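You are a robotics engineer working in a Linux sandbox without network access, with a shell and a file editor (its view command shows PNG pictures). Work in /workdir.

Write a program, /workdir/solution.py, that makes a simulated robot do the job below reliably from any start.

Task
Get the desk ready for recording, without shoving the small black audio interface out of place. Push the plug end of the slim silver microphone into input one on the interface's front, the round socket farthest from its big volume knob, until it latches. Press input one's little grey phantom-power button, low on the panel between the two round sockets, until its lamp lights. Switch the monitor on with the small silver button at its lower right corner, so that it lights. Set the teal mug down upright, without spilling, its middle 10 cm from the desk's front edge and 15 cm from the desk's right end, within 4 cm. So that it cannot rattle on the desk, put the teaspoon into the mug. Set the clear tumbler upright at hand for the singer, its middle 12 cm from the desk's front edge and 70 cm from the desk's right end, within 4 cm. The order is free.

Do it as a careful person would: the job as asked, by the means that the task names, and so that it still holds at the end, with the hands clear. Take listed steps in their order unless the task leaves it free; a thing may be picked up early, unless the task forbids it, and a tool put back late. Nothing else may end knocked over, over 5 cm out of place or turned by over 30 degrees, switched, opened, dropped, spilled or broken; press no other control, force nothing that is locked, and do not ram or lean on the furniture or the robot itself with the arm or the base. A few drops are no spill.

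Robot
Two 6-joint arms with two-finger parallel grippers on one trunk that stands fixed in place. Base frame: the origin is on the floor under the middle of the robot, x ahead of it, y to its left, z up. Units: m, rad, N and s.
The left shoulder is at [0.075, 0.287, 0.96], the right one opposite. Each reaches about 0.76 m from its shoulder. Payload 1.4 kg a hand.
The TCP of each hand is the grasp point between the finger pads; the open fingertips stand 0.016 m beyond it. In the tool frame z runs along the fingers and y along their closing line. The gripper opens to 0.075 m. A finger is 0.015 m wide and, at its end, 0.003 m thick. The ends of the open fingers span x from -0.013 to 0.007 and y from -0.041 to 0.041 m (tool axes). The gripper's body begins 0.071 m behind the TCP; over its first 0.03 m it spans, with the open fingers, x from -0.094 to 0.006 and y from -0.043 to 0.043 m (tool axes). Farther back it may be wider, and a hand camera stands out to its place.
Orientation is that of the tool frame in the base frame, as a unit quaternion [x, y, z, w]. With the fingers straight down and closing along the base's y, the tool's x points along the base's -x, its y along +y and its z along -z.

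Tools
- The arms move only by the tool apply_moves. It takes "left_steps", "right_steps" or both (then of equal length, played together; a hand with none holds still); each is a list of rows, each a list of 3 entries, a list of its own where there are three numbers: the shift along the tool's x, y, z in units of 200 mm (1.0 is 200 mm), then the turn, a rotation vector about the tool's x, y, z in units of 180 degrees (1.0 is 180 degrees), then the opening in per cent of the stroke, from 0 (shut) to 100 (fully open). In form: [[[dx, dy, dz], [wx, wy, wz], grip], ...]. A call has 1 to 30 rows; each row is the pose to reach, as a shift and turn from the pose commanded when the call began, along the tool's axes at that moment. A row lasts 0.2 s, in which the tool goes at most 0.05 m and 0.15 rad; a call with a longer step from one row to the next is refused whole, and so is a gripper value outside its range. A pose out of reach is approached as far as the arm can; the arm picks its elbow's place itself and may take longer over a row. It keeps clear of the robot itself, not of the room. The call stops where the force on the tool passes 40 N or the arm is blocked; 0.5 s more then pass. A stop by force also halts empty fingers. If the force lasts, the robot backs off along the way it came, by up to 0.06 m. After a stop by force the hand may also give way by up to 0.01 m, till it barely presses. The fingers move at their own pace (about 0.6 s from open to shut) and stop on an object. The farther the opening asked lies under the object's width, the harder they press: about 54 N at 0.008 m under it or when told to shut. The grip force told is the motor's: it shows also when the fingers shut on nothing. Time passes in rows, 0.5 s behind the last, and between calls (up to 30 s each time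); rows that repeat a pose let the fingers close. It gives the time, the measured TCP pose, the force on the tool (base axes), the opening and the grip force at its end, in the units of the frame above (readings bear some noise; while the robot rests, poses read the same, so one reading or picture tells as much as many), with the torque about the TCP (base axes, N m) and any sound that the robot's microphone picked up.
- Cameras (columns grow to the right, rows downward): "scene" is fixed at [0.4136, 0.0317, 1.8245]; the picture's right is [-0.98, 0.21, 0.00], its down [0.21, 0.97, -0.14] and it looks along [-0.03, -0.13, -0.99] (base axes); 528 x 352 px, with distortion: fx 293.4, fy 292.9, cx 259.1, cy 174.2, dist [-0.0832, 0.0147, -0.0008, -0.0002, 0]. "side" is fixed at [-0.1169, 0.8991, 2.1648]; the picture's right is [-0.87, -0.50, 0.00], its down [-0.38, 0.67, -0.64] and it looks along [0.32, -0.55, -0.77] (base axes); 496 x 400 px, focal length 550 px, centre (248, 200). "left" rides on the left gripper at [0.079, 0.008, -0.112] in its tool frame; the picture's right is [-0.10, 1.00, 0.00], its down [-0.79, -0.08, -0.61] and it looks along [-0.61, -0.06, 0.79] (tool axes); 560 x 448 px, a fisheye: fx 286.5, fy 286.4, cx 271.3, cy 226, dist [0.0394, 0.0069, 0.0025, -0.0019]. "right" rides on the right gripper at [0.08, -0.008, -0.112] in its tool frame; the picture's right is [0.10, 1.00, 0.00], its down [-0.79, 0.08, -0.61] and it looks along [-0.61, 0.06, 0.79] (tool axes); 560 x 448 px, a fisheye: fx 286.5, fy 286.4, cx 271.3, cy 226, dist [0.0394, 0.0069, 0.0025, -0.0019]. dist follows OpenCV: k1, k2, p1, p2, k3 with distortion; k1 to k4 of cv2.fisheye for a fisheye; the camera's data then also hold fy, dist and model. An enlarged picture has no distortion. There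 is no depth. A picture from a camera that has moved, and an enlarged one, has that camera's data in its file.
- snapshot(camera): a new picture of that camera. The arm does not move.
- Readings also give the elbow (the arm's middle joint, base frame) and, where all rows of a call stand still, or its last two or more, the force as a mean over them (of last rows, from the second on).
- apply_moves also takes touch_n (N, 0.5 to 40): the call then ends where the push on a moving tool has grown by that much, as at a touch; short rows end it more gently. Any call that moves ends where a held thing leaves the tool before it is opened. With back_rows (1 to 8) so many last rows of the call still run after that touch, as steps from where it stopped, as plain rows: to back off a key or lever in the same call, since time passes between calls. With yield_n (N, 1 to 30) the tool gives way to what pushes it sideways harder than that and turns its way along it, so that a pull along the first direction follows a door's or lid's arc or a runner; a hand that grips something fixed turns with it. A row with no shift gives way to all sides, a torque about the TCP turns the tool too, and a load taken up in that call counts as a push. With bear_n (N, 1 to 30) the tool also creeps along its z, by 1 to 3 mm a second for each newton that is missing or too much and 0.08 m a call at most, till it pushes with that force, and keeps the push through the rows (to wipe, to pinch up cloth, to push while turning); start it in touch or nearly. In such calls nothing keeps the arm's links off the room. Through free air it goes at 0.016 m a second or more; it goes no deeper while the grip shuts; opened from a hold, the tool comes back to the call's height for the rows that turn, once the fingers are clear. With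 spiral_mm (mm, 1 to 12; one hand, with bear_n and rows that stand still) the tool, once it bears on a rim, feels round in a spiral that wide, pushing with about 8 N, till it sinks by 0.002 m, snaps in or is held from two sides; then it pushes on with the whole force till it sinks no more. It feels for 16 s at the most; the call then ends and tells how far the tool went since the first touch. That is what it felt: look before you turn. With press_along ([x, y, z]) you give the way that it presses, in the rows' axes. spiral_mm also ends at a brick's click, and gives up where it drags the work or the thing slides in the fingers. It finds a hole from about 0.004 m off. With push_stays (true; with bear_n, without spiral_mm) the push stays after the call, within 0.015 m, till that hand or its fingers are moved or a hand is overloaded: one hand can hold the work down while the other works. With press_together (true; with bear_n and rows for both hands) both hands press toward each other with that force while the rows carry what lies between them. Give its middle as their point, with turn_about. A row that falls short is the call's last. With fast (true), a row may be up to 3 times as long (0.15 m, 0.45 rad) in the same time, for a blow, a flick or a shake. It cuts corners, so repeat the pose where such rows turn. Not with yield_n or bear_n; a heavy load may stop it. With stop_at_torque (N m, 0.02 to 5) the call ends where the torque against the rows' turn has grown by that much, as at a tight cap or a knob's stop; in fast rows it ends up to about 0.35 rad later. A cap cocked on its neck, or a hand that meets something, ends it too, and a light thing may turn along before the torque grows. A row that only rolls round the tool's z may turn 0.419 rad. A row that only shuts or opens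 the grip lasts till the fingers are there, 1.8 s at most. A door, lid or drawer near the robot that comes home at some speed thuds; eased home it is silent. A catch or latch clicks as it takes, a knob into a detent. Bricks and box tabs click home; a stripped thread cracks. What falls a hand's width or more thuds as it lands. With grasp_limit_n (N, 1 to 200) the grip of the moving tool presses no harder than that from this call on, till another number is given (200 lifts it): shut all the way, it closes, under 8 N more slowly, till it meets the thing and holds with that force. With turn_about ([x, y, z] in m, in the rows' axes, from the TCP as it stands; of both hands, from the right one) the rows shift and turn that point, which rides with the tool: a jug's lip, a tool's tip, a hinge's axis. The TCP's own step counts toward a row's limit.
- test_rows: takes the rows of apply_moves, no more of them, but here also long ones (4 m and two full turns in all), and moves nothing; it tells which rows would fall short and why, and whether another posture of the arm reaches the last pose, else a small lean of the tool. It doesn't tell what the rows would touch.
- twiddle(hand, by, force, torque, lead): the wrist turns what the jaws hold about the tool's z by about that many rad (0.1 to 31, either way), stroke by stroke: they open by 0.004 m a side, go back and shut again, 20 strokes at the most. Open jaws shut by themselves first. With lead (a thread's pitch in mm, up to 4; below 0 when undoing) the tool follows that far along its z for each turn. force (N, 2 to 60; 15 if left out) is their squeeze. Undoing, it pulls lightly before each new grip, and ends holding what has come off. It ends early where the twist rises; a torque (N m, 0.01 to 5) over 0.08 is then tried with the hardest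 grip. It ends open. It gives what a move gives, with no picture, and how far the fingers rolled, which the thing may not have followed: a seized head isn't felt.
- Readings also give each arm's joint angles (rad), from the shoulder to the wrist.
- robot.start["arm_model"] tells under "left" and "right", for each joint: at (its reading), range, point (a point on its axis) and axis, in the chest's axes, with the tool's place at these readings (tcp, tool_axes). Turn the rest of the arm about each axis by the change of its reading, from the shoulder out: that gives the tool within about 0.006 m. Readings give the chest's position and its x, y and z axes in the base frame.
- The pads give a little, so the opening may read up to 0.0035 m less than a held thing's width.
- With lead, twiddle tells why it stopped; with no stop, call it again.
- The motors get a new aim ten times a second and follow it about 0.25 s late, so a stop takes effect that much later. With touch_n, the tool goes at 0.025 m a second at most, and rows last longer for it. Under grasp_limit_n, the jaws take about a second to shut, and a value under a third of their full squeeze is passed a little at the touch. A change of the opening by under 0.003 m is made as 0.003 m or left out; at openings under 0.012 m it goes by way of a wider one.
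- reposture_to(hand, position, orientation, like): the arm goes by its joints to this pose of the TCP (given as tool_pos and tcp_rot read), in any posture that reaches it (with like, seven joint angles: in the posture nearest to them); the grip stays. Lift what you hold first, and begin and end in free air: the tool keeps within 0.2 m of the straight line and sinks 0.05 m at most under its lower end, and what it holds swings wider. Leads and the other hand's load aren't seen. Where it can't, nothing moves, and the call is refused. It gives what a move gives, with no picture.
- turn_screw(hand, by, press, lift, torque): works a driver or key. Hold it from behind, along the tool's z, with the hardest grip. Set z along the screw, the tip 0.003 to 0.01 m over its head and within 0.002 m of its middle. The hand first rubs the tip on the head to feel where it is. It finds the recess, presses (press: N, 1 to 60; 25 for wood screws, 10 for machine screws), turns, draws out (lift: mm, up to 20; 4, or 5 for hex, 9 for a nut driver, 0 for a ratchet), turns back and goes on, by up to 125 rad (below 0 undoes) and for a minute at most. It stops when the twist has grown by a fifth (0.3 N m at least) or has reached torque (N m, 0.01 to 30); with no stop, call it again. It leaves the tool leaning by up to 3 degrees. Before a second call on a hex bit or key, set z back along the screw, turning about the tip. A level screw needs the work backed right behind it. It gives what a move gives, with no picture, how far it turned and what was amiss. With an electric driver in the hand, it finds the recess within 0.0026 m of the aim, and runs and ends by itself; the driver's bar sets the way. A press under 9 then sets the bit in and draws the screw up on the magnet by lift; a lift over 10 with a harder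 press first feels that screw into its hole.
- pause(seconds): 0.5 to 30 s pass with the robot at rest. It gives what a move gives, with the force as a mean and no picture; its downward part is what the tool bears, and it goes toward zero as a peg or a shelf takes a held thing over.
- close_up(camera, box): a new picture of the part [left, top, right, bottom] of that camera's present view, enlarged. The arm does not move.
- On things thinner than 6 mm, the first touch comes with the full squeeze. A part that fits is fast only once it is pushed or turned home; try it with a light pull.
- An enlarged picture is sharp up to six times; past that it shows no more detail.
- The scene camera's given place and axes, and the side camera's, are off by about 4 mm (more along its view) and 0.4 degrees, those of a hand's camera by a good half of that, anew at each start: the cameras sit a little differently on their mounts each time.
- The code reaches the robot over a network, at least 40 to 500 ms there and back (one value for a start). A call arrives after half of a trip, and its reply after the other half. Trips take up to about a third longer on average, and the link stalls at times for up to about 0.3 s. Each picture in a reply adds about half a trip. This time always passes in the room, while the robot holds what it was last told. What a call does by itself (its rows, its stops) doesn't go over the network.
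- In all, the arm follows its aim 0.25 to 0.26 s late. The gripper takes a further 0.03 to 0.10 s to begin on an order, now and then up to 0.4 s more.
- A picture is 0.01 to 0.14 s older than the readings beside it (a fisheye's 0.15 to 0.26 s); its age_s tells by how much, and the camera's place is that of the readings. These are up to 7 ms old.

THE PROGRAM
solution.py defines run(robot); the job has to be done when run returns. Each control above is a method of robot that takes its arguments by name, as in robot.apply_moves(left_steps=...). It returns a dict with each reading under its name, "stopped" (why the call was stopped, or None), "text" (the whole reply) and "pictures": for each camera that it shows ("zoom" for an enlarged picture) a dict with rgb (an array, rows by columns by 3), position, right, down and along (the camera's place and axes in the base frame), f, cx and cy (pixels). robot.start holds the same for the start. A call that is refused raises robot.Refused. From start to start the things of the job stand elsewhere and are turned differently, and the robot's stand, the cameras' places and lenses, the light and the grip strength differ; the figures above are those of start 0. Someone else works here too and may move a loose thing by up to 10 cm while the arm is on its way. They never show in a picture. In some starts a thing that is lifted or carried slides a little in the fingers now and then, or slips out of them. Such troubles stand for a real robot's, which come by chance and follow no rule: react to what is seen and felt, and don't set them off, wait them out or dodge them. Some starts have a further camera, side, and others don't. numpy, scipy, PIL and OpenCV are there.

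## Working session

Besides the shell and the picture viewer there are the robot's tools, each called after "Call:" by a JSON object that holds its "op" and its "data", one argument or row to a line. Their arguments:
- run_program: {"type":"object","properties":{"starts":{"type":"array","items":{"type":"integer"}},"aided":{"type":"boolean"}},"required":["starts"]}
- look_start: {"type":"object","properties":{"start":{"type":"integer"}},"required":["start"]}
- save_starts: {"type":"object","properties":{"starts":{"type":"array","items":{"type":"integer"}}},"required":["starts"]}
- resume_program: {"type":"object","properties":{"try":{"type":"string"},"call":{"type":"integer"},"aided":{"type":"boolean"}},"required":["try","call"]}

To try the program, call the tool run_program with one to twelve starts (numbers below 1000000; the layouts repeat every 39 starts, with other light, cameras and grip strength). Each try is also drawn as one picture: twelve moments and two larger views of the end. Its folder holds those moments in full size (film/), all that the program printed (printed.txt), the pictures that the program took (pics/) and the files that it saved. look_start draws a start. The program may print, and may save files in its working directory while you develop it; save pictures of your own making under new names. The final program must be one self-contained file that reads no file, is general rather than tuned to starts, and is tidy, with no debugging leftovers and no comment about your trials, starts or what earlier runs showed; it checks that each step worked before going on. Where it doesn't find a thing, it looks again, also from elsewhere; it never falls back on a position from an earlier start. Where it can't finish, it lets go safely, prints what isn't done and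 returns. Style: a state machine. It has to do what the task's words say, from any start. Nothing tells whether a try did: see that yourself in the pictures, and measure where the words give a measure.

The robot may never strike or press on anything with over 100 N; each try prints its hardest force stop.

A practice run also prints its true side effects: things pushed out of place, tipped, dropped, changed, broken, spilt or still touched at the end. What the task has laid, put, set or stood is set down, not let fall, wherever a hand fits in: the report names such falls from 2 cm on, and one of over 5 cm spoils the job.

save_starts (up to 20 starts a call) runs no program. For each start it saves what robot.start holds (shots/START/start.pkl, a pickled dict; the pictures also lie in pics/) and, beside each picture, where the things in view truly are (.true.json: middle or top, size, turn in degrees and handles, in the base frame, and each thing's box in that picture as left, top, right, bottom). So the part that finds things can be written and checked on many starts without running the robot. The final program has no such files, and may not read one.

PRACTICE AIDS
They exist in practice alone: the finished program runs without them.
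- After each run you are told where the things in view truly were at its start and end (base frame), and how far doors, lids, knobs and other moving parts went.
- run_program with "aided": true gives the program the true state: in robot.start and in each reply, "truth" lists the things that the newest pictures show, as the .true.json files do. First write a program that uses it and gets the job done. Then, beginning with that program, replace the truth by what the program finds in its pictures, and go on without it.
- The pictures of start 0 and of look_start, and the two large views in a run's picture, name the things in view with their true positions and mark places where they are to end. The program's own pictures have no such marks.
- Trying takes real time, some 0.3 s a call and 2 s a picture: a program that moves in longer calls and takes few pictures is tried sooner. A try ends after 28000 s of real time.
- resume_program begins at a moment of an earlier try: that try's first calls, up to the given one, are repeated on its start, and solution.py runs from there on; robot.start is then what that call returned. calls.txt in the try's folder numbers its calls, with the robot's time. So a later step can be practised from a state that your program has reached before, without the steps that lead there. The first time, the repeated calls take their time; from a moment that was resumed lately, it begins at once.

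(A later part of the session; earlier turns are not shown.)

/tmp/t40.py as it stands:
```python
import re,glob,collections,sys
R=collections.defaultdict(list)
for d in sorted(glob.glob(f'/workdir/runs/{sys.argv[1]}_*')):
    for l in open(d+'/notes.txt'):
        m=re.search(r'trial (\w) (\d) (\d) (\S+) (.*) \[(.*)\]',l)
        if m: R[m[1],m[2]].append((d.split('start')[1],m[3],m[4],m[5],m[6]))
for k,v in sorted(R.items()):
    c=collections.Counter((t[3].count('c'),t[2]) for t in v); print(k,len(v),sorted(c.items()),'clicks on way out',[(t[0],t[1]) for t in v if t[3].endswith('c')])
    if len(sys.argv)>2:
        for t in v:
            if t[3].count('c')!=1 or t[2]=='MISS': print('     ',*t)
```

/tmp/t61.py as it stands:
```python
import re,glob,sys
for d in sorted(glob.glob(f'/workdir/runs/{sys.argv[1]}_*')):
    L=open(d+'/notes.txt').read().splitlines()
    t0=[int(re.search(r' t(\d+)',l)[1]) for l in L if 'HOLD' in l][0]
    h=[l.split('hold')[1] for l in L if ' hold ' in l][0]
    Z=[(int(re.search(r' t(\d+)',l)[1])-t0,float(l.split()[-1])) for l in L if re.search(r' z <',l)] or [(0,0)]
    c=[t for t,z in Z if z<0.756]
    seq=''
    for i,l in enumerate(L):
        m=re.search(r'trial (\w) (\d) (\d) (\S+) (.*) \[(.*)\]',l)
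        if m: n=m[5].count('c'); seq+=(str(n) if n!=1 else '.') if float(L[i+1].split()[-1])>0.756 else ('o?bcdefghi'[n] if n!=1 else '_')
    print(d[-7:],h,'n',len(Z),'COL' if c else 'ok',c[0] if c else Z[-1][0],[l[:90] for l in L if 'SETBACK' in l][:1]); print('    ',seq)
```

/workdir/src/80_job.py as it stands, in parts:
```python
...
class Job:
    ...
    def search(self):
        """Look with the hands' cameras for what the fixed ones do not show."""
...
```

Call:
{"op": "run_program", "data": {
  "starts": [0,1,3,4,9,24,27,30],
  "aided": true
}}

```text
start 0: the program ran to its end; ended at 1451 s after 834 calls; force stops 0; side effects: none; picture: runs/066_start0/film.png
truly, at the start (base frame, m): audio interface middle [0.555, -0.057, 0.761], turned -84.0 degrees; mug middle [0.394, -0.339, 0.775], turned 103.0 degrees; desk front top [0.385, 0.25, 0.728], turned -90.0 degrees; teaspoon middle [0.336, -0.147, 0.735], turned 14.0 degrees; tumbler middle [0.449, 0.307, 0.774], turned -91.0 degrees; condenser microphone middle [0.332, 0.2, 0.738], turned -90.0 degrees; input one gain knob middle [0.48, 0.003, 0.78], turned to 0.0 degrees (shut 0.0, open 270.0); input two gain knob middle [0.484, -0.04, 0.781], turned to 0.0 degrees (shut 0.0, open 270.0); monitor mix knob middle [0.487, -0.059, 0.78], turned to 135.0 degrees (shut 0.0, open 270.0); main volume knob middle [0.492, -0.129, 0.776], turned to 45.0 degrees (shut 0.0, open 270.0); memory card middle [0.546, 0.182, 0.729], turned -78.0 degrees; headphone volume knob middle [0.497, -0.158, 0.783], turned to 0.0 degrees (shut 0.0, open 270.0); headphone plug middle [0.502, -0.158, 0.755], turned -84.0 degrees
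truly, at the end (base frame, m): audio interface middle [0.551, -0.06, 0.751], turned -85.0 degrees; monitor power button middle [0.723, 0.135, 0.868], slid to -0.0 (shut 0.0, open 0.002); mug middle [0.394, -0.339, 0.775], turned 103.0 degrees; desk front top [0.385, 0.25, 0.728], turned -90.0 degrees; teaspoon middle [0.336, -0.147, 0.735], turned 14.0 degrees; tumbler middle [0.449, 0.307, 0.774], turned -91.0 degrees
truly, parts that move: input one gain knob turns from 0 (shut) to 270 (open) degrees: 0 at the start, 0 to 0 on the way, 0 at the end; input two gain knob turns from 0 (shut) to 270 (open) degrees: 0 at the start, 0 to 0 on the way, 0 at the end; monitor mix knob turns from 0 (shut) to 270 (open) degrees: 135 at the start, 135 to 135 on the way, 135 at the end; main volume knob turns from 0 (shut) to 270 (open) degrees: 45 at the start, 45 to 45 on the way, 45 at the end; headphone volume knob turns from 0 (shut) to 270 (open) degrees: 0 at the start, 0 to 0 on the way, 0 at the end; monitor power button slides from 0 (shut) to 2 (open) mm: -0 at the start, -0 to 1.5 on the way, -0 at the end; right speaker power switch turns from -11 (shut) to 11 (open) degrees: -11 at the start, -11 to -11 on the way, -11 at the end; enter key slides from 0 (shut) to 2 (open) mm: -0 at the start, -0 to -0 on the way, -0 at the end

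start 1: the program ran to its end; ended at 1261 s after 766 calls; force stops 0; side effects: none; picture: runs/066_start1/film.png
truly, at the start (base frame, m): audio interface middle [0.559, -0.111, 0.761], turned -79.0 degrees; mug middle [0.496, -0.325, 0.775], turned 83.0 degrees; desk front top [0.385, 0.2, 0.728], turned -90.0 degrees; teaspoon middle [0.347, -0.085, 0.735], turned -48.0 degrees; tumbler middle [0.448, 0.308, 0.774], turned -109.0 degrees; condenser microphone middle [0.332, 0.15, 0.738], turned -90.0 degrees; monitor mix knob middle [0.491, -0.119, 0.779], turned to 135.0 degrees (shut 0.0, open 270.0); input two gain knob middle [0.487, -0.101, 0.78], turned to 0.0 degrees (shut 0.0, open 270.0); main volume knob middle [0.502, -0.189, 0.776], turned to 45.0 degrees (shut 0.0, open 270.0); headphone volume knob middle [0.51, -0.217, 0.783], turned to 0.0 degrees (shut 0.0, open 270.0); input one gain knob middle [0.478, -0.058, 0.779], turned to 0.0 degrees (shut 0.0, open 270.0); headphone plug middle [0.515, -0.217, 0.755], turned -79.0 degrees; memory card middle [0.546, 0.132, 0.729], turned -78.0 degrees; enter key middle [0.584, 0.19, 0.736], slid to -0.0 (shut 0.0, open 0.002); keypad point key middle [0.584, 0.208, 0.736], slid to -0.0 (shut 0.0, open 0.002); keypad zero key middle [0.583, 0.234, 0.736], slid to -0.0 (shut 0.0, open 0.002)
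truly, at the end (base frame, m): audio interface middle [0.561, -0.118, 0.761], turned -79.0 degrees; monitor power button middle [0.723, 0.084, 0.868], slid to -0.0 (shut 0.0, open 0.002); mug middle [0.496, -0.325, 0.775], turned 83.0 degrees; desk front top [0.385, 0.2, 0.728], turned -90.0 degrees; teaspoon middle [0.347, -0.085, 0.735], turned -48.0 degrees; tumbler middle [0.448, 0.308, 0.774], turned -109.0 degrees; wireless mouse middle [0.39, 0.62, 0.752], turned -90.0 degrees
truly, parts that move: monitor mix knob turns from 0 (shut) to 270 (open) degrees: 135 at the start, 135 to 135 on the way, 135 at the end; input two gain knob turns from 0 (shut) to 270 (open) degrees: 0 at the start, 0 to 0 on the way, 0 at the end; main volume knob turns from 0 (shut) to 270 (open) degrees: 45 at the start, 45 to 45 on the way, 45 at the end; headphone volume knob turns from 0 (shut) to 270 (open) degrees: 0 at the start, 0 to 0 on the way, 0 at the end; input one gain knob turns from 0 (shut) to 270 (open) degrees: 0 at the start, 0 to 0 on the way, 0 at the end; enter key slides from 0 (shut) to 2 (open) mm: -0 at the start, -0 to -0 on the way, -0 at the end; keypad point key slides from 0 (shut) to 2 (open) mm: -0 at the start, -0 to -0 on the way, -0 at the end; keypad zero key slides from 0 (shut) to 2 (open) mm: -0 at the start, -0 to -0 on the way, -0 at the end

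start 3: the program ran to its end; ended at 1219 s after 806 calls; force stops 0; side effects: none; picture: runs/066_start3/film.png
truly, at the start (base frame, m): audio interface middle [0.555, -0.057, 0.761], turned -84.0 degrees; mug middle [0.483, -0.253, 0.775], turned -113.0 degrees; desk front top [0.385, 0.25, 0.728], turned -90.0 degrees; teaspoon middle [0.317, -0.22, 0.735], turned -112.0 degrees; tumbler middle [0.419, 0.319, 0.774], turned 52.0 degrees; condenser microphone middle [0.332, 0.2, 0.738], turned -90.0 degrees; input one gain knob middle [0.48, 0.003, 0.78], turned to 0.0 degrees (shut 0.0, open 270.0); input two gain knob middle [0.484, -0.04, 0.781], turned to 0.0 degrees (shut 0.0, open 270.0); monitor mix knob middle [0.487, -0.059, 0.78], turned to 135.0 degrees (shut 0.0, open 270.0); memory card middle [0.546, 0.182, 0.729], turned -78.0 degrees; enter key middle [0.584, 0.24, 0.736], slid to -0.0 (shut 0.0, open 0.002); keypad point key middle [0.584, 0.258, 0.736], slid to -0.0 (shut 0.0, open 0.002); main volume knob middle [0.492, -0.129, 0.776], turned to 45.0 degrees (shut 0.0, open 270.0); keypad zero key middle [0.583, 0.284, 0.736], slid to -0.0 (shut 0.0, open 0.002); keypad equals key middle [0.603, 0.241, 0.738], slid to -0.0 (shut 0.0, open 0.002); keypad three key middle [0.603, 0.258, 0.738], slid to -0.0 (shut 0.0, open 0.002)
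truly, at the end (base frame, m): audio interface middle [0.549, -0.072, 0.752], turned -84.0 degrees; monitor power button middle [0.722, 0.135, 0.868], slid to -0.0 (shut 0.0, open 0.002); mug middle [0.483, -0.253, 0.775], turned -113.0 degrees; desk front top [0.385, 0.25, 0.728], turned -90.0 degrees; teaspoon middle [0.317, -0.22, 0.735], turned -112.0 degrees; tumbler middle [0.419, 0.319, 0.774], turned 52.0 degrees
truly, parts that move: input one gain knob turns from 0 (shut) to 270 (open) degrees: 0 at the start, 0 to 0 on the way, 0 at the end; input two gain knob turns from 0 (shut) to 270 (open) degrees: 0 at the start, 0 to 0 on the way, 0 at the end; monitor mix knob turns from 0 (shut) to 270 (open) degrees: 135 at the start, 135 to 135 on the way, 135 at the end; enter key slides from 0 (shut) to 2 (open) mm: -0 at the start, -0 to -0 on the way, -0 at the end; keypad point key slides from 0 (shut) to 2 (open) mm: -0 at the start, -0 to -0 on the way, -0 at the end; main volume knob turns from 0 (shut) to 270 (open) degrees: 45 at the start, 45 to 45 on the way, 45 at the end; keypad zero key slides from 0 (shut) to 2 (open) mm: -0 at the start, -0 to -0 on the way, -0 at the end; keypad equals key slides from 0 (shut) to 2 (open) mm: -0 at the start, -0 to -0 on the way, -0 at the end

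start 4: the program ran to its end; ended at 1584 s after 828 calls; force stops 0; side effects: none; picture: runs/066_start4/film.png
truly, at the start (base frame, m): audio interface middle [0.555, -0.057, 0.761], turned -84.0 degrees; mug middle [0.429, -0.234, 0.775], turned -149.0 degrees; desk front top [0.385, 0.25, 0.728], turned -90.0 degrees; teaspoon middle [0.315, -0.277, 0.735], turned 86.0 degrees; tumbler middle [0.484, 0.251, 0.774], turned -27.0 degrees; condenser microphone middle [0.332, 0.2, 0.738], turned -90.0 degrees; headphone volume knob middle [0.497, -0.158, 0.783], turned to 0.0 degrees (shut 0.0, open 270.0); main volume knob middle [0.492, -0.129, 0.776], turned to 45.0 degrees (shut 0.0, open 270.0); monitor mix knob middle [0.487, -0.059, 0.78], turned to 135.0 degrees (shut 0.0, open 270.0); input two gain knob middle [0.484, -0.04, 0.781], turned to 0.0 degrees (shut 0.0, open 270.0); headphone plug middle [0.502, -0.158, 0.755], turned -84.0 degrees; memory card middle [0.546, 0.182, 0.729], turned -78.0 degrees; enter key middle [0.584, 0.24, 0.736], slid to -0.0 (shut 0.0, open 0.002); keypad point key middle [0.584, 0.258, 0.736], slid to -0.0 (shut 0.0, open 0.002); keypad zero key middle [0.583, 0.284, 0.736], slid to -0.0 (shut 0.0, open 0.002); keypad equals key middle [0.603, 0.241, 0.738], slid to -0.0 (shut 0.0, open 0.002)
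truly, at the end (base frame, m): audio interface middle [0.557, -0.044, 0.751], turned -91.0 degrees; monitor power button middle [0.723, 0.134, 0.868], slid to -0.0 (shut 0.0, open 0.002); mug middle [0.419, -0.244, 0.775], turned -139.0 degrees; desk front top [0.385, 0.25, 0.728], turned -90.0 degrees; teaspoon middle [0.315, -0.277, 0.735], turned 86.0 degrees; tumbler middle [0.484, 0.251, 0.774], turned -27.0 degrees
truly, parts that move: headphone volume knob turns from 0 (shut) to 270 (open) degrees: 0 at the start, 0 to 0 on the way, 0 at the end; main volume knob turns from 0 (shut) to 270 (open) degrees: 45 at the start, 45 to 45 on the way, 45 at the end; monitor mix knob turns from 0 (shut) to 270 (open) degrees: 135 at the start, 135 to 135 on the way, 135 at the end; input two gain knob turns from 0 (shut) to 270 (open) degrees: 0 at the start, 0 to 0 on the way, 0 at the end; enter key slides from 0 (shut) to 2 (open) mm: -0 at the start, -0 to -0 on the way, -0 at the end; keypad point key slides from 0 (shut) to 2 (open) mm: -0 at the start, -0 to -0 on the way, -0 at the end; keypad zero key slides from 0 (shut) to 2 (open) mm: -0 at the start, -0 to -0 on the way, -0 at the end; keypad equals key slides from 0 (shut) to 2 (open) mm: -0 at the start, -0 to -0 on the way, -0 at the end

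start 9: the program ran to its end; ended at 1667 s after 922 calls; force stops 0; side effects: none; picture: runs/066_start9/film.png
truly, at the start (base frame, m): audio interface middle [0.505, -0.057, 0.761], turned -84.0 degrees; mug middle [0.456, -0.236, 0.775], turned -31.0 degrees; desk front top [0.335, 0.25, 0.728], turned -90.0 degrees; teaspoon middle [0.271, -0.189, 0.735], turned -33.0 degrees; tumbler middle [0.386, 0.33, 0.774], turned -63.0 degrees; headphone volume knob middle [0.447, -0.158, 0.783], turned to 0.0 degrees (shut 0.0, open 270.0); main volume knob middle [0.442, -0.129, 0.776], turned to 45.0 degrees (shut 0.0, open 270.0); monitor mix knob middle [0.437, -0.059, 0.78], turned to 135.0 degrees (shut 0.0, open 270.0); input two gain knob middle [0.434, -0.04, 0.781], turned to 0.0 degrees (shut 0.0, open 270.0); headphone plug middle [0.452, -0.158, 0.755], turned -84.0 degrees; condenser microphone middle [0.282, 0.2, 0.738], turned -90.0 degrees; input one gain knob middle [0.43, 0.003, 0.78], turned to 0.0 degrees (shut 0.0, open 270.0); memory card middle [0.496, 0.182, 0.729], turned -78.0 degrees; right speaker power switch middle [0.67, -0.133, 1.109], turned to -11.0 degrees (shut -11.0, open 11.0); enter key middle [0.534, 0.24, 0.736], slid to -0.0 (shut 0.0, open 0.002); keypad point key middle [0.534, 0.258, 0.736], slid to -0.0 (shut 0.0, open 0.002)
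truly, at the end (base frame, m): audio interface middle [0.501, -0.064, 0.752], turned -84.0 degrees; monitor power button middle [0.673, 0.134, 0.868], slid to -0.0 (shut 0.0, open 0.002); mug middle [0.456, -0.236, 0.775], turned -30.0 degrees; desk front top [0.335, 0.25, 0.728], turned -90.0 degrees; teaspoon middle [0.271, -0.189, 0.735], turned -33.0 degrees; tumbler middle [0.386, 0.33, 0.774], turned -63.0 degrees; wireless mouse middle [0.34, 0.67, 0.752], turned -90.0 degrees; mouse pad middle [0.34, 0.67, 0.729], turned -90.0 degrees; right mouse button middle [0.369, 0.654, 0.762], slid to -0.0 (shut 0.0, open 0.001); scroll wheel middle [0.37, 0.67, 0.76], turned to 0.0 degrees (shut 0.0, open 360.0); left mouse button middle [0.369, 0.686, 0.762], slid to -0.0 (shut 0.0, open 0.001)
truly, parts that move: headphone volume knob turns from 0 (shut) to 270 (open) degrees: 0 at the start, 0 to 0 on the way, 0 at the end; main volume knob turns from 0 (shut) to 270 (open) degrees: 45 at the start, 45 to 45 on the way, 45 at the end; monitor mix knob turns from 0 (shut) to 270 (open) degrees: 135 at the start, 135 to 135 on the way, 135 at the end; input two gain knob turns from 0 (shut) to 270 (open) degrees: 0 at the start, 0 to 0 on the way, 0 at the end; input one gain knob turns from 0 (shut) to 270 (open) degrees: 0 at the start, 0 to 0 on the way, 0 at the end; right speaker power switch turns from -11 (shut) to 11 (open) degrees: -11 at the start, -11 to -11 on the way, -11 at the end; enter key slides from 0 (shut) to 2 (open) mm: -0 at the start, -0 to -0 on the way, -0 at the end; keypad point key slides from 0 (shut) to 2 (open) mm: -0 at the start, -0 to -0 on the way, -0 at the end

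start 24: the program ran to its end; ended at 1281 s after 747 calls; force stops 0; side effects: none; picture: runs/066_start24/film.png
truly, at the start (base frame, m): audio interface middle [0.605, -0.057, 0.761], turned -84.0 degrees; mug middle [0.519, -0.296, 0.775], turned -95.0 degrees; desk front top [0.435, 0.25, 0.728], turned -90.0 degrees; teaspoon middle [0.372, -0.25, 0.735], turned 138.0 degrees; tumbler middle [0.453, 0.324, 0.774], turned -111.0 degrees; condenser microphone middle [0.382, 0.2, 0.738], turned -90.0 degrees; headphone volume knob middle [0.547, -0.158, 0.783], turned to 0.0 degrees (shut 0.0, open 270.0); main volume knob middle [0.542, -0.129, 0.776], turned to 45.0 degrees (shut 0.0, open 270.0); monitor mix knob middle [0.537, -0.059, 0.78], turned to 135.0 degrees (shut 0.0, open 270.0); input two gain knob middle [0.534, -0.04, 0.781], turned to 0.0 degrees (shut 0.0, open 270.0); headphone plug middle [0.552, -0.158, 0.755], turned -84.0 degrees; memory card middle [0.596, 0.182, 0.729], turned -78.0 degrees; enter key middle [0.634, 0.24, 0.736], slid to -0.0 (shut 0.0, open 0.002)
truly, at the end (base frame, m): audio interface middle [0.606, -0.062, 0.761], turned -84.0 degrees; monitor power button middle [0.773, 0.135, 0.868], slid to -0.0 (shut 0.0, open 0.002); mug middle [0.519, -0.296, 0.775], turned -95.0 degrees; desk front top [0.435, 0.25, 0.728], turned -90.0 degrees; teaspoon middle [0.372, -0.25, 0.735], turned 138.0 degrees; tumbler middle [0.453, 0.324, 0.774], turned -111.0 degrees
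truly, parts that move: headphone volume knob turns from 0 (shut) to 270 (open) degrees: 0 at the start, 0 to 0 on the way, 0 at the end; main volume knob turns from 0 (shut) to 270 (open) degrees: 45 at the start, 45 to 45 on the way, 45 at the end; monitor mix knob turns from 0 (shut) to 270 (open) degrees: 135 at the start, 135 to 135 on the way, 135 at the end; input two gain knob turns from 0 (shut) to 270 (open) degrees: 0 at the start, 0 to 0 on the way, 0 at the end; enter key slides from 0 (shut) to 2 (open) mm: -0 at the start, -0 to -0 on the way, -0 at the end; monitor power button slides from 0 (shut) to 2 (open) mm: -0 at the start, -0 to 1.5 on the way, -0 at the end; right speaker power switch turns from -11 (shut) to 11 (open) degrees: -11 at the start, -11 to -11 on the way, -11 at the end; keypad equals key slides from 0 (shut) to 2 (open) mm: -0 at the start, -0 to -0 on the way, -0 at the end

start 27: the program ran to its end; ended at 1345 s after 872 calls; force stops 0; side effects: phones plug was pushed out of place; picture: runs/066_start27/film.png
truly, at the start (base frame, m): audio interface middle [0.555, -0.057, 0.761], turned -84.0 degrees; mug middle [0.419, -0.328, 0.775], turned -145.0 degrees; desk front top [0.385, 0.25, 0.728], turned -90.0 degrees; teaspoon middle [0.314, -0.057, 0.735], turned 164.0 degrees; tumbler middle [0.458, 0.39, 0.774], turned -168.0 degrees; condenser microphone middle [0.332, 0.2, 0.738], turned -90.0 degrees; headphone volume knob middle [0.497, -0.158, 0.783], turned to 0.0 degrees (shut 0.0, open 270.0); main volume knob middle [0.492, -0.129, 0.776], turned to 45.0 degrees (shut 0.0, open 270.0); monitor mix knob middle [0.487, -0.059, 0.78], turned to 135.0 degrees (shut 0.0, open 270.0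); input two gain knob middle [0.484, -0.04, 0.781], turned to 0.0 degrees (shut 0.0, open 270.0); headphone plug middle [0.502, -0.158, 0.755], turned -84.0 degrees; memory card middle [0.546, 0.182, 0.729], turned -78.0 degrees; enter key middle [0.584, 0.24, 0.736], slid to -0.0 (shut 0.0, open 0.002); keypad point key middle [0.584, 0.258, 0.736], slid to -0.0 (shut 0.0, open 0.002); keypad zero key middle [0.583, 0.284, 0.736], slid to -0.0 (shut 0.0, open 0.002); keypad equals key middle [0.603, 0.241, 0.738], slid to -0.0 (shut 0.0, open 0.002)
truly, at the end (base frame, m): audio interface middle [0.55, -0.054, 0.752], turned -86.0 degrees; monitor power button middle [0.722, 0.135, 0.868], slid to -0.0 (shut 0.0, open 0.002); mug middle [0.419, -0.328, 0.775], turned -145.0 degrees; desk front top [0.385, 0.25, 0.728], turned -90.0 degrees; teaspoon middle [0.314, -0.057, 0.735], turned 164.0 degrees; tumbler middle [0.458, 0.39, 0.774], turned -168.0 degrees
truly, parts that move: headphone volume knob turns from 0 (shut) to 270 (open) degrees: 0 at the start, 0 to 0 on the way, 0 at the end; main volume knob turns from 0 (shut) to 270 (open) degrees: 45 at the start, 45 to 45 on the way, 45 at the end; monitor mix knob turns from 0 (shut) to 270 (open) degrees: 135 at the start, 135 to 135 on the way, 135 at the end; input two gain knob turns from 0 (shut) to 270 (open) degrees: 0 at the start, 0 to 0 on the way, 0 at the end; enter key slides from 0 (shut) to 2 (open) mm: -0 at the start, -0 to -0 on the way, -0 at the end; keypad point key slides from 0 (shut) to 2 (open) mm: -0 at the start, -0 to -0 on the way, -0 at the end; keypad zero key slides from 0 (shut) to 2 (open) mm: -0 at the start, -0 to -0 on the way, -0 at the end; keypad equals key slides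 from 0 (shut) to 2 (open) mm: -0 at the start, -0 to -0 on the way, -0 at the end

start 30: the program ran to its end; ended at 1462 s after 864 calls; force stops 0; side effects: none; picture: runs/066_start30/film.png
truly, at the start (base frame, m): audio interface middle [0.555, -0.007, 0.761], turned -84.0 degrees; mug middle [0.449, -0.194, 0.775], turned -37.0 degrees; desk front top [0.385, 0.3, 0.728], turned -90.0 degrees; teaspoon middle [0.348, -0.033, 0.735], turned -120.0 degrees; tumbler middle [0.429, 0.323, 0.774], turned 171.0 degrees; condenser microphone middle [0.332, 0.25, 0.738], turned -90.0 degrees; input one gain knob middle [0.48, 0.053, 0.78], turned to 0.0 degrees (shut 0.0, open 270.0); input two gain knob middle [0.484, 0.01, 0.781], turned to 0.0 degrees (shut 0.0, open 270.0); monitor mix knob middle [0.487, -0.009, 0.78], turned to 135.0 degrees (shut 0.0, open 270.0); memory card middle [0.546, 0.232, 0.729], turned -78.0 degrees; main volume knob middle [0.492, -0.079, 0.776], turned to 45.0 degrees (shut 0.0, open 270.0); headphone volume knob middle [0.497, -0.108, 0.783], turned to 0.0 degrees (shut 0.0, open 270.0); enter key middle [0.584, 0.29, 0.736], slid to -0.0 (shut 0.0, open 0.002); keypad point key middle [0.584, 0.308, 0.736], slid to -0.0 (shut 0.0, open 0.002); headphone plug middle [0.502, -0.108, 0.755], turned -84.0 degrees; keypad equals key middle [0.603, 0.291, 0.738], slid to -0.0 (shut 0.0, open 0.002)
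truly, at the end (base frame, m): audio interface middle [0.546, -0.008, 0.752], turned -87.0 degrees; monitor power button middle [0.723, 0.184, 0.868], slid to -0.0 (shut 0.0, open 0.002); mug middle [0.449, -0.194, 0.775], turned -37.0 degrees; desk front top [0.385, 0.3, 0.728], turned -90.0 degrees; teaspoon middle [0.348, -0.033, 0.735], turned -120.0 degrees; tumbler middle [0.429, 0.323, 0.774], turned 171.0 degrees
truly, parts that move: input one gain knob turns from 0 (shut) to 270 (open) degrees: 0 at the start, 0 to 0 on the way, 0 at the end; input two gain knob turns from 0 (shut) to 270 (open) degrees: 0 at the start, 0 to 0 on the way, 0 at the end; monitor mix knob turns from 0 (shut) to 270 (open) degrees: 135 at the start, 135 to 135 on the way, 135 at the end; main volume knob turns from 0 (shut) to 270 (open) degrees: 45 at the start, 45 to 45 on the way, 45 at the end; headphone volume knob turns from 0 (shut) to 270 (open) degrees: 0 at the start, 0 to 0 on the way, 0 at the end; enter key slides from 0 (shut) to 2 (open) mm: -0 at the start, -0 to -0 on the way, -0 at the end; keypad point key slides from 0 (shut) to 2 (open) mm: -0 at the start, -0 to -0 on the way, -0 at the end; keypad equals key slides from 0 (shut) to 2 (open) mm: -0 at the start, -0 to -0 on the way, -0 at the end
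```

```bash
cd /workdir; python3 /tmp/t40.py 066 | cut -c1-230; python3 /tmp/t61.py 066 | cut -c1-130; python3 - <<'E'
import re,glob,numpy as np,collections
for kind in 'PM':
    rows=[]
    for d in sorted(glob.glob(f'/workdir/runs/066_*')):
        r=[]
        for l in open(d+'/notes.txt'):
            m=re.search(r'trial (\w) (\d) (\d) (\S+) (.*) \[(.*)\]',l)
            if m and m[1]==kind:
                w=m[5].split(); r.append((len(w)-3,m[5].count('c'),float(w[0][1:]),float(w[-2].strip('c')),m[4]=='MISS',int(m[2])))
                if m[5].count('c')!=1 or m[4]=='MISS': print('   ',d[-2:],m[1],m[2],m[4],m[5],end=';')
        rows+=r
        if r: print('|',d[-2:],np.mean(r,0)[2:4].round(1))
    G=np.array(rows); bad=(G[:,1]>1)|(G[:,4]>0)
    print(kind,'by stages',[(int(k),int(bad[G[:,0]==k].sum()),int((G[:,0]==k).sum())) for k in np.unique(G[:,0])])
E
```

```text
('M', '0') 176 [((1, 'MISS'), 5), ((1, 'ok'), 159), ((2, 'MISS'), 5), ((2, 'ok'), 6), ((3, 'MISS'), 1)] clicks on way out []
('M', '1') 176 [((0, 'ok'), 1), ((1, 'MISS'), 9), ((1, 'ok'), 155), ((2, 'MISS'), 7), ((2, 'ok'), 4)] clicks on way out []
('M', '2') 176 [((0, 'MISS'), 1), ((1, 'MISS'), 15), ((1, 'ok'), 144), ((2, 'MISS'), 11), ((2, 'ok'), 5)] clicks on way out []
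('P', '0') 96 [((1, '-'), 92), ((2, '-'), 4)] clicks on way out []
('P', '1') 96 [((0, '-'), 1), ((1, '-'), 91), ((2, '-'), 4)] clicks on way out []
('P', '2') 96 [((0, '-'), 2), ((1, '-'), 83), ((2, '-'), 10), ((3, '-'), 1)] clicks on way out []
    t0 P 2 - F1.3 0.7 -1.4cc 29.2;    t0 P 0 - F1.3 1.2 -1.0cc 28.4;    t0 P 2 - F0.9 0.9 -0.6cc 29.7;    t0 P 1 - F0.9 0.9 -1.1cc 29.0;    t0 P 1 - F0.9 -0.4 -1.4 -1.8 -1.8 -1.9 -2.5 -2.6 28.5;    t0 P 0 - F1.1 1.3 -0.5cc 28.9;| t0 [ 1.1 -1.1]
    t1 P 0 - F1.3 1.3 -0.2 -1.4cc 28.9;    t1 P 2 - F1.0 1.7 -1.2cc 27.2;    t1 P 0 - F0.8 1.2 -0.4cc 27.7;| t1 [ 1.2 -1.1]
    24 P 2 - F1.0 0.8 -1.0cc 28.4;| 24 [ 1.1 -1.2]
    27 P 2 - F1.4 1.4 -1.9cc 29.6;    27 P 1 - F1.0 0.7 -1.4cc 29.2;    27 P 2 - F1.1 1.1 -1.0cc 28.8;| 27 [ 1.  -1.3]
    t3 P 2 - F1.1 1.4 -0.9ccc 28.1;    t3 P 2 - F0.5 1.1 0.1cc 27.3;| t3 [ 1.  -0.8]
    30 P 2 - F1.3 1.2 0.7 0.4 0.3 -0.1 -0.9 -1.2 28.7;| 30 [ 1.3 -1.3]
    t4 P 2 - F1.1 0.5 -1.0cc 29.7;| t4 [ 1.4 -1.6]
    t9 P 2 - F1.3 0.9 -1.4cc 28.9;    t9 P 2 - F1.2 0.4 -1.0 -1.3 -1.6 -2.4 -3.2 -3.7 27.5;    t9 P 1 - F1.2 0.9 -1.0cc 27.5;    t9 P 2 - F1.2 1.2 -1.0cc 28.5;    t9 P 1 - F1.2 1.3 -1.1cc 28.6;| t9 [ 1.3 -1.5]
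P by stages [(1, 18, 254), (2, 1, 26), (3, 0, 5), (6, 0, 3)]
    t0 M 2 ok F2.5 1.0 -0.9 -1.1 -1.6cc 35.8;    t0 M 2 ok F2.5 0.3 -1.3cc 36.1;    t0 M 1 MISS F2.1 0.8 -1.1c 34.4;    t0 M 2 MISS F2.0 0.3 -1.8c 35.6;    t0 M 1 MISS F2.4 1.5 -1.1c 35.1;    t0 M 0 ok F1.8 1.3 -0.3 -0.6 -0.8 -2.0cc 35.4;    t0 M 0 MISS F2.1 1.5 -0.5 -1.3cc 35.2;    t0 M 2 MISS F2.2 0.6 -1.3c 35.2;    t0 M 1 MISS F1.9 0.6 -1.3cc 34.1;    t0 M 2 MISS F1.9 1.2 -0.8cc 35.7;| t0 [ 2.3 -1.4]
    t1 M 1 ok F2.5 0.2 -2.4cc 36.3;    t1 M 0 MISS F2.9 0.9 -2.6c 35.1;    t1 M 1 ok F2.8 0.5 -2.3cc 34.7;    t1 M 0 ok F2.6 0.5 -2.0 -2.7cc 34.5;    t1 M 0 MISS F2.7 1.1 -2.6ccc 34.6;    t1 M 1 MISS F2.7 1.0 -2.5c 34.1;    t1 M 0 MISS F2.6 1.7 -2.0 -2.5 -2.9cc 35.1;    t1 M 2 MISS F3.1 1.0 -2.8c 35.5;    t1 M 1 MISS F3.0 0.5 -2.4cc 34.2;    t1 M 2 MISS F2.9 0.5 -2.9cc 34.0;    t1 M 0 MISS F2.7 1.3 -2.0 -2.1c 35.0;    t1 M 1 MISS F3.0 0.8 -2.7cc 34.0;    t1 M 0 ok F3.2 0.2 -2.6cc 34.7;    t1 M 0 MISS F3.0 1.5 -2.6cc 34.7;    t1 M 0 MISS F2.9 1.0 -2.1c 34.3;    t1 M 0 ok F3.0 2.0 -2.2cc 35.9;    t1 M 1 MISS F3.0 1.0 -1.9c 34.8;    t1 M 1 MISS F2.8 1.2 -2.0 -2.3c 35.4;    t1 M 2 MISS F3.1 1.2 -2.7c 34.9;    t1 M 2 MISS F2.9 1.9 -2.6 -2.6 -2.7 -2.8 -2.9 -3.0 35.8;    t1 M 0 ok F3.2 1.0 -2.8cc 35.2;| t1 [ 2.8 -2.5]
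    24 M 2 MISS F2.3 0.6 -2.1cc 35.4;    24 M 2 MISS F2.2 1.0 -0.8c 35.7;    24 M 2 MISS F2.0 0.3 -1.2cc 35.2;| 24 [ 1.3 -0.5]
    27 M 1 ok F2.3 0.6 -1.3cc 35.3;    27 M 0 MISS F2.2 0.8 -0.3 -1.3cc 35.9;    27 M 2 MISS F2.4 1.5 -2.2c 36.2;    27 M 2 MISS F1.9 0.8 -1.0c 35.2;| 27 [ 2.1 -1.3]
    t3 M 2 MISS F2.5 1.1 -2.2c 34.7;    t3 M 1 MISS F2.4 1.4 -1.2cc 35.2;    t3 M 2 MISS F2.4 1.4 -1.3cc 35.6;    t3 M 2 MISS F1.9 0.3 -1.4c 34.8;| t3 [ 1.9 -1.2]
    30 M 1 MISS F2.1 0.8 -1.7cc 35.1;    30 M 2 MISS F2.0 1.1 -0.9c 35.6;    30 M 2 ok F2.0 0.5 -1.4cc 36.1;    30 M 1 MISS F2.5 0.7 -1.4c 34.7;    30 M 2 MISS F2.5 1.2 -1.1cc 34.8;    30 M 2 MISS F2.3 0.7 -1.4cc 35.7;    30 M 0 MISS F2.1 1.8 -0.4cc 36.6;    30 M 2 MISS F2.3 0.5 -1.6cc 34.5;| 30 [ 2.1 -1.3]
    t4 M 2 MISS F2.6 0.7 -2.4cc 33.9;    t4 M 1 ok F2.9 1.6 -2.5 -2.6 -2.7 -2.8 -2.9 -3.0 35.8;    t4 M 2 ok F3.2 0.3 -1.5 -2.5cc 34.9;    t4 M 1 MISS F3.4 1.2 -2.5c 35.0;    t4 M 1 ok F3.2 0.8 -2.3cc 35.2;    t4 M 2 MISS F3.2 0.4 -2.5c 34.2;    t4 M 0 ok F3.3 0.7 -2.1cc 35.6;    t4 M 1 MISS F3.2 -0.0 -2.3cc 35.0;    t4 M 2 MISS F3.0 0.7 -2.1c 35.5;    t4 M 0 MISS F2.8 1.0 -1.7c 34.8;    t4 M 2 MISS F3.0 0.6 -2.3c 35.0;    t4 M 1 MISS F2.8 0.7 -2.2cc 34.1;    t4 M 1 MISS F2.6 0.6 -1.6c 33.9;    t4 M 2 MISS F2.4 1.0 -2.1c 34.9;| t4 [ 2.8 -2.2]
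    t9 M 2 MISS F2.5 0.7 -1.2c 33.5;    t9 M 2 MISS F2.3 1.5 -0.6cc 35.1;    t9 M 0 MISS F2.3 0.6 -1.6c 33.9;    t9 M 2 ok F2.5 1.3 -1.1cc 35.6;    t9 M 1 MISS F2.4 1.7 -1.2c 35.7;    t9 M 2 MISS F2.3 1.0 -1.5cc 36.2;| t9 [ 2.3 -1.4]
M by stages [(1, 59, 449), (2, 6, 61), (3, 2, 15), (4, 1, 1), (6, 1, 2)]Traceback (most recent call last):
  File "/tmp/t61.py", line 11, in <module>
    if m: n=m[5].count('c'); seq+=(str(n) if n!=1 else '.') if float(L[i+1].split()[-1])>0.756 else ('o?bcdefghi'[n] if n!=1 else '_')
                                                               ~~~~~^^^^^^^^^^^^^^^^^^^^
ValueError: could not convert string to float: '0.032]'
```

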